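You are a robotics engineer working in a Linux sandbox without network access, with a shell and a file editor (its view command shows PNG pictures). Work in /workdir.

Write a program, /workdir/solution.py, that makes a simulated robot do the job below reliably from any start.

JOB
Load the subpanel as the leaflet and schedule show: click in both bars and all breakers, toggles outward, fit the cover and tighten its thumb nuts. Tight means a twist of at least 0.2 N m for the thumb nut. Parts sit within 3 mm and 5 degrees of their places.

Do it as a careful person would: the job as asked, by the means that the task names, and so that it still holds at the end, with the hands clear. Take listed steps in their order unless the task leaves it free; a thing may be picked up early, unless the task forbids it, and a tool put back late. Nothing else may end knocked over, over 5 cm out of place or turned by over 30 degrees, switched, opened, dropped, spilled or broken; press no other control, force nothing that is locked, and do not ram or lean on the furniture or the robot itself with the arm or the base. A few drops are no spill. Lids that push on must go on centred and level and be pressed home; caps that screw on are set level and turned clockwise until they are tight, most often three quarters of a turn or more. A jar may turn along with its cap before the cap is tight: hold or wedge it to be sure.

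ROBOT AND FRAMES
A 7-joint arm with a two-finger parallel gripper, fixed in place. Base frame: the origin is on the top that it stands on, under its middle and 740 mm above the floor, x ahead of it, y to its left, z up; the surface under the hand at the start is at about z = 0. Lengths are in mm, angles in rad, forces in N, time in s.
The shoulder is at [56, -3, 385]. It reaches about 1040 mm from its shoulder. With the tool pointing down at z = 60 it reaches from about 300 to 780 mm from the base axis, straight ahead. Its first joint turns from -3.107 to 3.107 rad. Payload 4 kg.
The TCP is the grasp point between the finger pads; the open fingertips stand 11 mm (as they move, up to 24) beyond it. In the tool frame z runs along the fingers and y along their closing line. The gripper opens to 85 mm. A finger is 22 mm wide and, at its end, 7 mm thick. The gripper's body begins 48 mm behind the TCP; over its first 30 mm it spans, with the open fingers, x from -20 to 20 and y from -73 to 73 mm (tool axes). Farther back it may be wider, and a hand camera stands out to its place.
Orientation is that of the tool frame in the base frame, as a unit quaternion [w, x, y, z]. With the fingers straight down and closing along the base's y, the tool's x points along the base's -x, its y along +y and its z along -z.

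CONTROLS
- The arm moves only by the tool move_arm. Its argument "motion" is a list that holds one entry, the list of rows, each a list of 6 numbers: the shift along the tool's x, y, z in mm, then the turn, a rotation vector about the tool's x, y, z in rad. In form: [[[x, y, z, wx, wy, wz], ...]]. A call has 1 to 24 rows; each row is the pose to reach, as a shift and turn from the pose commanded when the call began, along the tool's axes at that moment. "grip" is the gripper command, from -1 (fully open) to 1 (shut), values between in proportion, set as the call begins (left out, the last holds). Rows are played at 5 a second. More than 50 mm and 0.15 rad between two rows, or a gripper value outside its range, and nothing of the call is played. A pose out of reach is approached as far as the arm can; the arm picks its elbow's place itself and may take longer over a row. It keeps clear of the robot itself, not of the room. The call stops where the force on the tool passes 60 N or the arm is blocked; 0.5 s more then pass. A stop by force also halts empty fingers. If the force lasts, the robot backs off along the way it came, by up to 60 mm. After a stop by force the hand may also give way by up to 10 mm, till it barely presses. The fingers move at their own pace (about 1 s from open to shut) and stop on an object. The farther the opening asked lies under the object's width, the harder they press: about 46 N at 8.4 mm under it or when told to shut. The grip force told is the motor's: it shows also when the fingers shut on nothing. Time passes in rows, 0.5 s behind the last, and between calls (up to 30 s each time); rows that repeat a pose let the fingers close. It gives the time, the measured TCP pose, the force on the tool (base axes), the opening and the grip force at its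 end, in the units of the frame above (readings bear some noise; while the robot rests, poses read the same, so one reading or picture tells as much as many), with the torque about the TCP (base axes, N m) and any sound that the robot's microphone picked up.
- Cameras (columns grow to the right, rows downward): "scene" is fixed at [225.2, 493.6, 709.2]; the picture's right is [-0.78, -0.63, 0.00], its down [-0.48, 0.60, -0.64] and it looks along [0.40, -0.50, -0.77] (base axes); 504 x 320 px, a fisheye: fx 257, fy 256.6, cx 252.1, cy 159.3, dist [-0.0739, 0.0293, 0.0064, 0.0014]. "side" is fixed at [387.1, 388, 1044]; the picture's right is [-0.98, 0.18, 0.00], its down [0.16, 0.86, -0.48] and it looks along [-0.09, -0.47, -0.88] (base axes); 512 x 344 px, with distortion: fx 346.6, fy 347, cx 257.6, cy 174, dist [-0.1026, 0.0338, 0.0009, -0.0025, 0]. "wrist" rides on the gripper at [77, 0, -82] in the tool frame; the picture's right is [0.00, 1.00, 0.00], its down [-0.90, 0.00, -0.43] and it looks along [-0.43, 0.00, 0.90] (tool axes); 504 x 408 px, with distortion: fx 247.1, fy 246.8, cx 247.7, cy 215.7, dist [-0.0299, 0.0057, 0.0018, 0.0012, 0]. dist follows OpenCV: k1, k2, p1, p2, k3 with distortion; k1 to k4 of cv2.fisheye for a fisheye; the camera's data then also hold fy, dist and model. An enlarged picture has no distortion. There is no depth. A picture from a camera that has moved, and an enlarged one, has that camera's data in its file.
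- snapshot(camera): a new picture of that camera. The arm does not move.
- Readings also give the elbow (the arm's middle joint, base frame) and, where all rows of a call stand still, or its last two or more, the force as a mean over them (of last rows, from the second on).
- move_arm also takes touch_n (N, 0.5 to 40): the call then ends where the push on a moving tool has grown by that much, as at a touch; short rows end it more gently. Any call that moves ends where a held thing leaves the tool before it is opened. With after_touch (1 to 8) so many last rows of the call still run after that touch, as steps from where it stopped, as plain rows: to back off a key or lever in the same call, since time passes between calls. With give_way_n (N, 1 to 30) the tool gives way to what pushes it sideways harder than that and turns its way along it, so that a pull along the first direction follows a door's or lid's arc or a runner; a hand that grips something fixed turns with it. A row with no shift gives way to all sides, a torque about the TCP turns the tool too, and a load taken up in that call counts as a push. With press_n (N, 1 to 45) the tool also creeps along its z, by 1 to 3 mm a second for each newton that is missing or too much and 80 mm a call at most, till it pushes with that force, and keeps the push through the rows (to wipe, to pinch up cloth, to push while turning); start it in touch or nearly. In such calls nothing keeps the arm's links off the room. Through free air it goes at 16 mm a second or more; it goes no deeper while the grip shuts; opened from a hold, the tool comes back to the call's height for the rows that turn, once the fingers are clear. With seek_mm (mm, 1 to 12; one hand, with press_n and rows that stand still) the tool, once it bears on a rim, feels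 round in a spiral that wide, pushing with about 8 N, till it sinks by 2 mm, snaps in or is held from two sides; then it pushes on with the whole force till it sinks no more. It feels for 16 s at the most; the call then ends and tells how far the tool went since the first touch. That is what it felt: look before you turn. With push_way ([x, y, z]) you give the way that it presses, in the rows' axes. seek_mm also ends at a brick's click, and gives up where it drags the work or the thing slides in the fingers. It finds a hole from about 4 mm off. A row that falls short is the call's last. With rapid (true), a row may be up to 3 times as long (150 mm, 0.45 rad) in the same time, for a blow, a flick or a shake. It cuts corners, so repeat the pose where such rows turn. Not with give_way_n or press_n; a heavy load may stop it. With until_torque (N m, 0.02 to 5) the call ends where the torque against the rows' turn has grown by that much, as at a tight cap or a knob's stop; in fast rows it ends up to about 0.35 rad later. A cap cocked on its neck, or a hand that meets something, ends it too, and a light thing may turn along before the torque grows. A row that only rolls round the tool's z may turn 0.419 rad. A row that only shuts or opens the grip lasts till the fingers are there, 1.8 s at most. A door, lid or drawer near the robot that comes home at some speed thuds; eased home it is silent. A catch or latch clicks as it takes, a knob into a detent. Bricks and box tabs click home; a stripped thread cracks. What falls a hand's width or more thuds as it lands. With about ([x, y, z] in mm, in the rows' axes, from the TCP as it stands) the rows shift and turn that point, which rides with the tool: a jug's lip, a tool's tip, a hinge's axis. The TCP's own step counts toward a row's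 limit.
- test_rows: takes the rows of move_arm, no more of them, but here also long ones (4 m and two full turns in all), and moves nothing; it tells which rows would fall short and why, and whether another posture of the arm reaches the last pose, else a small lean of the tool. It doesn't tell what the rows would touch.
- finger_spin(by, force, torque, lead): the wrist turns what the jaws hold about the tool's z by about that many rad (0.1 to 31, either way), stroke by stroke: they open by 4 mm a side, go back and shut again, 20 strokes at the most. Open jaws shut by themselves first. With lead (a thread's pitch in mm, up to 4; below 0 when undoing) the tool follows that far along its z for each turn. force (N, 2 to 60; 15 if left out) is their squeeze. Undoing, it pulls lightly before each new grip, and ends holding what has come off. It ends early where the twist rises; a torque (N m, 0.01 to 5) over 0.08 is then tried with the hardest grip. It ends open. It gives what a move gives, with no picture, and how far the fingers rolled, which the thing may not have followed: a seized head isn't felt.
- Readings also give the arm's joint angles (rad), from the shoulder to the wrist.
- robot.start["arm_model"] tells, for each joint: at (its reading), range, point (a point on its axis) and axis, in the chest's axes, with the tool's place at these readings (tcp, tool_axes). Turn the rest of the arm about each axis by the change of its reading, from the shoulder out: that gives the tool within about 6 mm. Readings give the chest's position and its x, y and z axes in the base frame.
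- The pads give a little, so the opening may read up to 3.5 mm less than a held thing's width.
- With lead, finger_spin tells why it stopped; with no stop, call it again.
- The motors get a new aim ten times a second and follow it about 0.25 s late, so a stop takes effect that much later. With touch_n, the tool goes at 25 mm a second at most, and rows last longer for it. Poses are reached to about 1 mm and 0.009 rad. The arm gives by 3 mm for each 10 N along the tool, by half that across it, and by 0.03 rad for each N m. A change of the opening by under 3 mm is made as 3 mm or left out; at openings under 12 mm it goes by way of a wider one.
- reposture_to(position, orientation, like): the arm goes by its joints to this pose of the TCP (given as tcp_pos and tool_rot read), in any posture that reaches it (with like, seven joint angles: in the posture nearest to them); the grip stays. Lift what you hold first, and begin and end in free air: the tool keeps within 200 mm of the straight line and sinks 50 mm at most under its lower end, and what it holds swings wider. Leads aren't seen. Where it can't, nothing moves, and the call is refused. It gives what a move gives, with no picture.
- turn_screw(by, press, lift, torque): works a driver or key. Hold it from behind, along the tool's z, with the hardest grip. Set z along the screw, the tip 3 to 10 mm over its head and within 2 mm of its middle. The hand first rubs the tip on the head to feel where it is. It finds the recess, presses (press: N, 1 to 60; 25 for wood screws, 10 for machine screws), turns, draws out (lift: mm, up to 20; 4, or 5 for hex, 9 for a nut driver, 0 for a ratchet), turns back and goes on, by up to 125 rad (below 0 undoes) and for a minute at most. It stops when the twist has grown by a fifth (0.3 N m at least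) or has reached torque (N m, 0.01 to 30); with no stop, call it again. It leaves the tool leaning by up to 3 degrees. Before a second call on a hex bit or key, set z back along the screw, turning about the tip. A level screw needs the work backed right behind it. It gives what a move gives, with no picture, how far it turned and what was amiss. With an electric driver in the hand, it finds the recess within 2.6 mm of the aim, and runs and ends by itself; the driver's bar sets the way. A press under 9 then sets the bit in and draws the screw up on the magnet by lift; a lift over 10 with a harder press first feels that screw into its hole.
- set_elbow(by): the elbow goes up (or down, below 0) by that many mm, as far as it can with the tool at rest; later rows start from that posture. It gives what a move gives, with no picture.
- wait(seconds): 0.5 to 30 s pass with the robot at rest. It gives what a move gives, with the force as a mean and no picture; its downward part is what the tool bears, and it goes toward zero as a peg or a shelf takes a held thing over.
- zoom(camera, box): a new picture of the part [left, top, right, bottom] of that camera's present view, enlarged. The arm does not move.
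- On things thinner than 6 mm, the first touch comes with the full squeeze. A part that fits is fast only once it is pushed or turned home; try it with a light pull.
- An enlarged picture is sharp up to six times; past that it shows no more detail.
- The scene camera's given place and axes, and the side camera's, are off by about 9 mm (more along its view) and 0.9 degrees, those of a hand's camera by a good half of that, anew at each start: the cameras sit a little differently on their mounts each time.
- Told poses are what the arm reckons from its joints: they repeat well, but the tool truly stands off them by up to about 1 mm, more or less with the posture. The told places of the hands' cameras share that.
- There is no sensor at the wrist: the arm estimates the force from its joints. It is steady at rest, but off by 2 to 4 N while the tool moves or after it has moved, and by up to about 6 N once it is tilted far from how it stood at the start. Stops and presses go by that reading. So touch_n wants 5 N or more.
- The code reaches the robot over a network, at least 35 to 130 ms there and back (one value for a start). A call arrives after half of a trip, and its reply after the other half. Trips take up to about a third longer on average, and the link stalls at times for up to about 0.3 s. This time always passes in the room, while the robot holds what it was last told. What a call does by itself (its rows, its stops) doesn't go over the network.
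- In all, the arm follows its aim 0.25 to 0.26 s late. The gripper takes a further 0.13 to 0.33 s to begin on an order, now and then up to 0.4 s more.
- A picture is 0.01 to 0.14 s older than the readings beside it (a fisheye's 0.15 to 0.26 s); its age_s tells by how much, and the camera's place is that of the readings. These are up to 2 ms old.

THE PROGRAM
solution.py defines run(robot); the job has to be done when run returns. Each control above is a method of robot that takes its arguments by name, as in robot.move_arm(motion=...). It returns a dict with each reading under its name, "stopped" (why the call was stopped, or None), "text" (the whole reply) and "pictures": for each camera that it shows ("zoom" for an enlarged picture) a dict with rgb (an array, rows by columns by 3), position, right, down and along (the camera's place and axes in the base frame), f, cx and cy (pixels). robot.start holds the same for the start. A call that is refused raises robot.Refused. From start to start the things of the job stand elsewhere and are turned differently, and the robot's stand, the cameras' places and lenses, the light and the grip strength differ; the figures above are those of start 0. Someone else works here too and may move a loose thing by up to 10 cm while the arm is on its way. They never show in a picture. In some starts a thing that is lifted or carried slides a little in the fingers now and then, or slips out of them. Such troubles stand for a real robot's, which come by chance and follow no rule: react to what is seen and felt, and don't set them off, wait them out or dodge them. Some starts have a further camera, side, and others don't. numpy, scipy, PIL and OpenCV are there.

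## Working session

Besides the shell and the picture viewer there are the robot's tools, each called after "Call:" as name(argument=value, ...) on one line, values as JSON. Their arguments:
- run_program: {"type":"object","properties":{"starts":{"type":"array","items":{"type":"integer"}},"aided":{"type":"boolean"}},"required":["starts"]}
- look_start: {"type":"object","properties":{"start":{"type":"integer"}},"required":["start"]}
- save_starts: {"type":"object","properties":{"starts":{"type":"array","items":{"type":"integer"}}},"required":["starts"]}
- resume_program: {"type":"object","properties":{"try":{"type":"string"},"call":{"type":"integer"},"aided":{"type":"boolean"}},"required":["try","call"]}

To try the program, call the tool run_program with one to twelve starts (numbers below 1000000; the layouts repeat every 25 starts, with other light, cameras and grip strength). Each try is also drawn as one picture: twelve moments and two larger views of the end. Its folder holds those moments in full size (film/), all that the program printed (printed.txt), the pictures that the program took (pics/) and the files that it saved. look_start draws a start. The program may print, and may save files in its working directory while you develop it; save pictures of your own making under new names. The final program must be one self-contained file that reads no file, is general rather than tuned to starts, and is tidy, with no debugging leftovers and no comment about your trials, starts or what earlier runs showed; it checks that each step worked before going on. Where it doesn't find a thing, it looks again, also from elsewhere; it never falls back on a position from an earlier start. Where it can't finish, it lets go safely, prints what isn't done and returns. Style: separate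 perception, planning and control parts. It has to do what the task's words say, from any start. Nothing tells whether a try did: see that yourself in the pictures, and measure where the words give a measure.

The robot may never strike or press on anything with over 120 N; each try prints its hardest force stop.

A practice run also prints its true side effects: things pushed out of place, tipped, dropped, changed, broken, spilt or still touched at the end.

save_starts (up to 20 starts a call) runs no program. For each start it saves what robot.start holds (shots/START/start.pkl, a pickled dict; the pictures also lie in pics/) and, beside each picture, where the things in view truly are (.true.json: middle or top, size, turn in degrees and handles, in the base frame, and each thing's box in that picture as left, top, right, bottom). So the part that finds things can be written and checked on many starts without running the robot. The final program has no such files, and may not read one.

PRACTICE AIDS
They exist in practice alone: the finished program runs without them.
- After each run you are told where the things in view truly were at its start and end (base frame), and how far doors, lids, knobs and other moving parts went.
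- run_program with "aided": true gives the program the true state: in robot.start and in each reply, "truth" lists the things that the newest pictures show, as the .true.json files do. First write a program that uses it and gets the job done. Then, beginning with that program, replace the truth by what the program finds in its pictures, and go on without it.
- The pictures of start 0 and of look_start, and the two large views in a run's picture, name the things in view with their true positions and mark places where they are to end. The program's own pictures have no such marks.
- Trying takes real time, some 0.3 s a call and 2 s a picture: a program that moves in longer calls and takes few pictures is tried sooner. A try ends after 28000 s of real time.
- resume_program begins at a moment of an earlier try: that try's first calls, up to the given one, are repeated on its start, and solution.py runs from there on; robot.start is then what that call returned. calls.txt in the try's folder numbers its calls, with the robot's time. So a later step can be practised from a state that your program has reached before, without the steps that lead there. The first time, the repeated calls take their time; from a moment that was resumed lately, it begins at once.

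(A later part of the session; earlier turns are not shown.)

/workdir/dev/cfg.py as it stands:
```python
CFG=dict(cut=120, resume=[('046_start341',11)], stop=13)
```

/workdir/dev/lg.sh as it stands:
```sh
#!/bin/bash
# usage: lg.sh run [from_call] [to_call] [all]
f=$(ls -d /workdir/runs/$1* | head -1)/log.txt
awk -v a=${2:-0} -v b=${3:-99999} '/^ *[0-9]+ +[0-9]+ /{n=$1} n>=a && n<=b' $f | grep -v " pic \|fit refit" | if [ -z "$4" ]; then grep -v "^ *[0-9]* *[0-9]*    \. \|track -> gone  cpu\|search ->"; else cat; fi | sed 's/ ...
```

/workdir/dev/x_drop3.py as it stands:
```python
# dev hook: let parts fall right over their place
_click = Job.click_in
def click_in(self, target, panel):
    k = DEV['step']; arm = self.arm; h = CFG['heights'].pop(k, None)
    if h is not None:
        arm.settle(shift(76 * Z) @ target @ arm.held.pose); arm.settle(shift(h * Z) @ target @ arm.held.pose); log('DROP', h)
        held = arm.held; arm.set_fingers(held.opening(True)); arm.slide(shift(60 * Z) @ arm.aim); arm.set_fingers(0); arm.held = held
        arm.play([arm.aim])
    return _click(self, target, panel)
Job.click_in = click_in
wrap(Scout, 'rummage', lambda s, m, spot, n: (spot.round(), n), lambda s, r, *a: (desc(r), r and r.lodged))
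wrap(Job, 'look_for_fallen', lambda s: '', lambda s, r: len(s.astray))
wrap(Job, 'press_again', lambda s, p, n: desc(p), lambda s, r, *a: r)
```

Call:
resume_program(try="046_start341", call=581)

```text
start 341: the program ran to its end; ended at 1298 s after 103 calls; force stops 0; side effects: none; picture: runs/047_start341/film.png
truly, at the start (base frame, mm): subpanel middle [310.0, 200.0, 42.0], turned -90.0 degrees; panel cover middle [297.0, -149.0, 9.0], turned -97.0 degrees; neutral bar middle [479.0, 136.0, 7.0], turned 165.0 degrees; ground bar middle [576.0, -276.0, 7.0], turned 61.0 degrees; dryer breaker middle [371.0, 658.0, 25.0], turned -175.0 degrees; fifteen amp breaker middle [461.0, 539.0, 12.0], turned 74.0 degrees; ground fault breaker middle [150.0, 497.0, 12.0], turned 138.0 degrees; fifteen amp breaker middle [357.0, 520.0, 12.0], turned 172.0 degrees; fifteen amp breaker middle [150.0, 718.0, 12.0], turned -140.0 degrees; ground fault breaker middle [489.0, 417.0, 12.0], turned 119.0 degrees; twenty amp breaker middle [289.0, 642.0, 34.0], turned -74.0 degrees; arc fault breaker middle [252.0, 510.0, 12.0], turned -166.0 degrees; twenty amp breaker middle [374.0, 404.0, 12.0], turned -46.0 degrees; range breaker middle [489.0, 689.0, 25.0], turned 96.0 degrees; arc fault breaker middle [231.0, 391.0, 12.0], turned -49.0 degrees; twenty amp breaker middle [39.0, 468.0, 12.0], turned -111.0 degrees
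truly, at the end (base frame, mm): subpanel middle [310.0, 200.0, 42.0], turned -90.0 degrees; panel cover middle [297.0, -149.0, 9.0], turned -97.0 degrees; neutral bar middle [310.0, 313.0, 47.0], turned 90.0 degrees; ground bar middle [310.0, 87.0, 47.0], turned -90.0 degrees; dryer breaker middle [373.0, 242.0, 48.0], turned -90.0 degrees; fifteen amp breaker middle [259.0, 242.0, 48.0], turned -90.0 degrees; ground fault breaker middle [310.0, 242.0, 48.0], turned -90.0 degrees; fifteen amp breaker middle [285.0, 242.0, 48.0], turned -90.0 degrees; fifteen amp breaker middle [335.0, 242.0, 48.0], turned -90.0 degrees; ground fault breaker middle [234.0, 242.0, 48.0], turned -90.0 degrees; twenty amp breaker middle [386.0, 159.0, 48.0], turned -90.0 degrees; arc fault breaker middle [361.0, 159.0, 48.0], turned -90.0 degrees; twenty amp breaker middle [374.0, 404.0, 12.0], turned -46.0 degrees; range breaker middle [297.0, 159.0, 48.0], turned -90.0 degrees; arc fault breaker middle [259.0, 159.0, 48.0], turned -90.0 degrees; twenty amp breaker middle [335.0, 159.0, 48.0], turned -90.0 degrees
Stopped: dev stop. Not done: 20 A breaker (right column, place 6); cover (on the studs); thumb nut (back stud); thumb nu
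step 13 t=1298 real=180
```

```bash
cd /workdir && dev/lg.sh 047_start341 596 612 all | cut -c1-150 | head -30; echo "CFG=dict(cut=120, resume=[('046_start340',1)], stop=7, extra='/workdir/dev/x_drop3.py', heights={1:6,2:76,3:10,4:40,5:76,6:76})" > dev/cfg.py
```

```text
 596 1145 . 1 p [158.6 567.2 59.7] F [-0.6 1.8 -0.4] Tz 0.01 op 76.0 q [1.8 1.4 0.2 0.7 0.4 1.5 0.8] el 444
 597 1148 . 12 touch_n=8.0 p [159.5 568. 36.3] F [-2.2 1.2 1.2] Tz 0.06 op 76.0 q [1.8 1.5 0.2 0.7 0.4 1.5 0.8] el 424 stopped in row 11: touch
 597 1148 let_go snaps=0 pops=0
 598 1149 . 1 grip=-1.0 p [159.4 568.2 36.4] F [-2.2 1.1 2.8] Tz 0.14 op 85.1 q [1.8 1.5 0.2 0.7 0.4 1.5 0.8] el 424
 599 1150 . 3 p [136.9 579.7 61. ] F [0.3 1.4 3.5] Tz 0.02 op 85.1 q [1.8 1.5 0.2 0.6 0.4 1.6 0.8] el 423
 599 1150 pick_up <range bre [171 560 25] +y s=0.56 g=0.4 mis=0.31/1.65>
 600 1152 . 3 p [137.4 580.1 81.5] F [0.2 1.4 2.1] Tz -0.03 op 85.1 q [1.8 1.4 0.2 0.6 0.4 1.6 0.8] el 440
 601 1153 . 1 grip=-0.27 p [137.2 579.9 81. ] F [-0.2 1.9 2.6] Tz -0.03 op 54.4 q [1.8 1.4 0.2 0.6 0.4 1.6 0.8] el 440
 602 1158 . 17 p [228.6 497.2 63.3] F [0.7 1.6 0.9] Tz 0.35 op 54.4 q [ 0.8 1.3 -0.3 1. -0.2 1.3 1.7] el 506
 603 1159 . set_elbow by=300 p [229.5 497.5 63.4] F [1.4 1.4 1. ] Tz 0.31 op 54.4 q [ 0.9 1.3 -0.2 1. -0.3 1.3 1.7] el 511 OOR row 1
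 604 1163 . 17 p [232. 525.9 40. ] F [-0.6 -1.4 -1.5] Tz -0.14 op 54.4 q [ 0.4 1.6 -0.6 1.1 -0.5 1.2 2.4] el 356
 605 1164 . set_elbow by=300 p [232. 526. 40.3] F [ 1.5 -0.8 0.8] Tz 0.18 op 54.4 q [ 0.7 1.6 -0.1 1.1 -1. 1.4 2.6] el 394 OOR row 1
 606 1164 fit take s=0.75 seen=0.43 [ 1.1 0.4 -3.5 0. 0.1 -0. ]
 607 1165 . 1 p [229.2 528.3 40.2] F [ 1.9 -1.3 2.2] Tz 0.04 op 54.4 q [ 0.7 1.6 -0.1 1.1 -1. 1.4 2.6] el 392
 608 1167 . 7 touch_n=12 p [200.2 545.5 31.4] F [ 1.5 -0.5 0.4] Tz 0.13 op 54.4 q [ 0.7 1.6 -0.1 1.1 -1.1 1.4 2.6] el 387
 609 1168 . 1 p [199.9 545.4 31.5] F [ 0.5 -0.7 1.1] Tz 0.03 op 54.4 q [ 0.7 1.6 -0.1 1.1 -1.1 1.4 2.6] el 390
 610 1170 . 1 grip=1.0 p [200.3 545.2 31.4] F [ 0.8 -0.6 0.8] Tz 0.1 op 41.9 q [ 0.7 1.6 -0.1 1.1 -1.1 1.4 2.6] el 390
 611 1171 . 3 p [200.2 545.2 51.4] F [ 0. -1.4 -4.5] Tz -0.13 op 41.9 q [ 0.7 1.5 -0.1 1.2 -1.1 1.4 2.6] el 409
 611 1171 pick_up -> w=42 tilt=75 cpu=0.2
 612 1175 . 15 p [289.6 321. 185.9] F [ 0.4 1.7 -2.3] Tz 0.25 op 41.9 q [ 0.8 0.8 0.5 1.9 -0.9 1.2 1.3] el 685
```

Call:
resume_program(try="046_start340", call=138)

```text
start 340: the program ran to its end; ended at 1639 s after 683 calls; force stops 1, the hardest at 60 N; side effects: none; picture: runs/048_start340/film.png
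truly, at the start (base frame, mm): subpanel middle [349.0, -72.0, 42.0], turned -133.0 degrees; panel cover middle [95.0, -316.0, 9.0], turned -124.0 degrees; neutral bar middle [360.0, -570.0, 7.0], turned 142.0 degrees; ground bar middle [303.0, -450.0, 7.0], turned -30.0 degrees; dryer breaker middle [271.0, 267.0, 25.0], turned -162.0 degrees; fifteen amp breaker middle [534.0, 252.0, 34.0], turned 137.0 degrees; ground fault breaker middle [522.0, 64.0, 12.0], turned 46.0 degrees; fifteen amp breaker middle [703.0, 106.0, 12.0], turned 117.0 degrees; fifteen amp breaker middle [637.0, 274.0, 34.0], turned -144.0 degrees; ground fault breaker middle [461.0, 362.0, 12.0], turned -107.0 degrees; twenty amp breaker middle [782.0, 50.0, 12.0], turned 50.0 degrees; arc fault breaker middle [444.0, 164.0, 12.0], turned 15.0 degrees; twenty amp breaker middle [783.0, 214.0, 12.0], turned -109.0 degrees; range breaker middle [639.0, 175.0, 34.0], turned -124.0 degrees; arc fault breaker middle [590.0, -89.0, 12.0], turned 59.0 degrees; twenty amp breaker middle [656.0, 9.0, 12.0], turned -22.0 degrees
truly, at the end (base frame, mm): subpanel middle [349.0, -72.0, 42.0], turned -133.0 degrees; panel cover middle [95.0, -316.0, 9.0], turned -124.0 degrees; neutral bar middle [426.0, 11.0, 47.0], turned -133.0 degrees; ground bar middle [273.0, -155.0, 47.0], turned 47.0 degrees; dryer breaker middle [424.0, -84.0, 48.0], turned -133.0 degrees; fifteen amp breaker middle [396.0, -59.0, 48.0], turned -133.0 degrees; ground fault breaker middle [377.0, -41.0, 48.0], turned -132.0 degrees; fifteen amp breaker middle [340.0, -7.0, 48.0], turned -133.0 degrees; fifteen amp breaker middle [359.0, -24.0, 48.0], turned -133.0 degrees; ground fault breaker middle [461.0, 362.0, 12.0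], turned -107.0 degrees; twenty amp breaker middle [782.0, 50.0, 12.0], turned 50.0 degrees; arc fault breaker middle [444.0, 164.0, 12.0], turned 15.0 degrees; twenty amp breaker middle [783.0, 214.0, 12.0], turned -109.0 degrees; range breaker middle [639.0, 175.0, 34.0], turned -124.0 degrees; arc fault breaker middle [590.0, -89.0, 12.0], turned 59.0 degrees; twenty amp breaker middle [656.0, 9.0, 12.0], turned -22.0 degrees
ground bar, right holder: it slipped out of the fingers; trying again
dryer breaker, left column, place 1: it slipped out of the fingers; trying again
15 A breaker, left column, place 2: it slipped out of the fingers; trying again
ground fault breaker, left column, place 3: it slipped out of the fingers; trying again
15 A breaker, left column, place 4: it slipped out of the fingers; trying again
15 A breaker, left column, place 4: there is no room for the fingers; trying again
15 A breaker, left column, place 4: there is no room for the fingers; trying again
15 A breaker, left column, place 5: it slipped out of the fingers; trying again
15 A breaker, left column, place 5: it is no longer where it was; trying again
Stopped: dev stop. Not done: ground fault breaker (left column, place 6); 20 A breaker (right column, place 1); arc faul
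step 7 t=1639 real=1589
```

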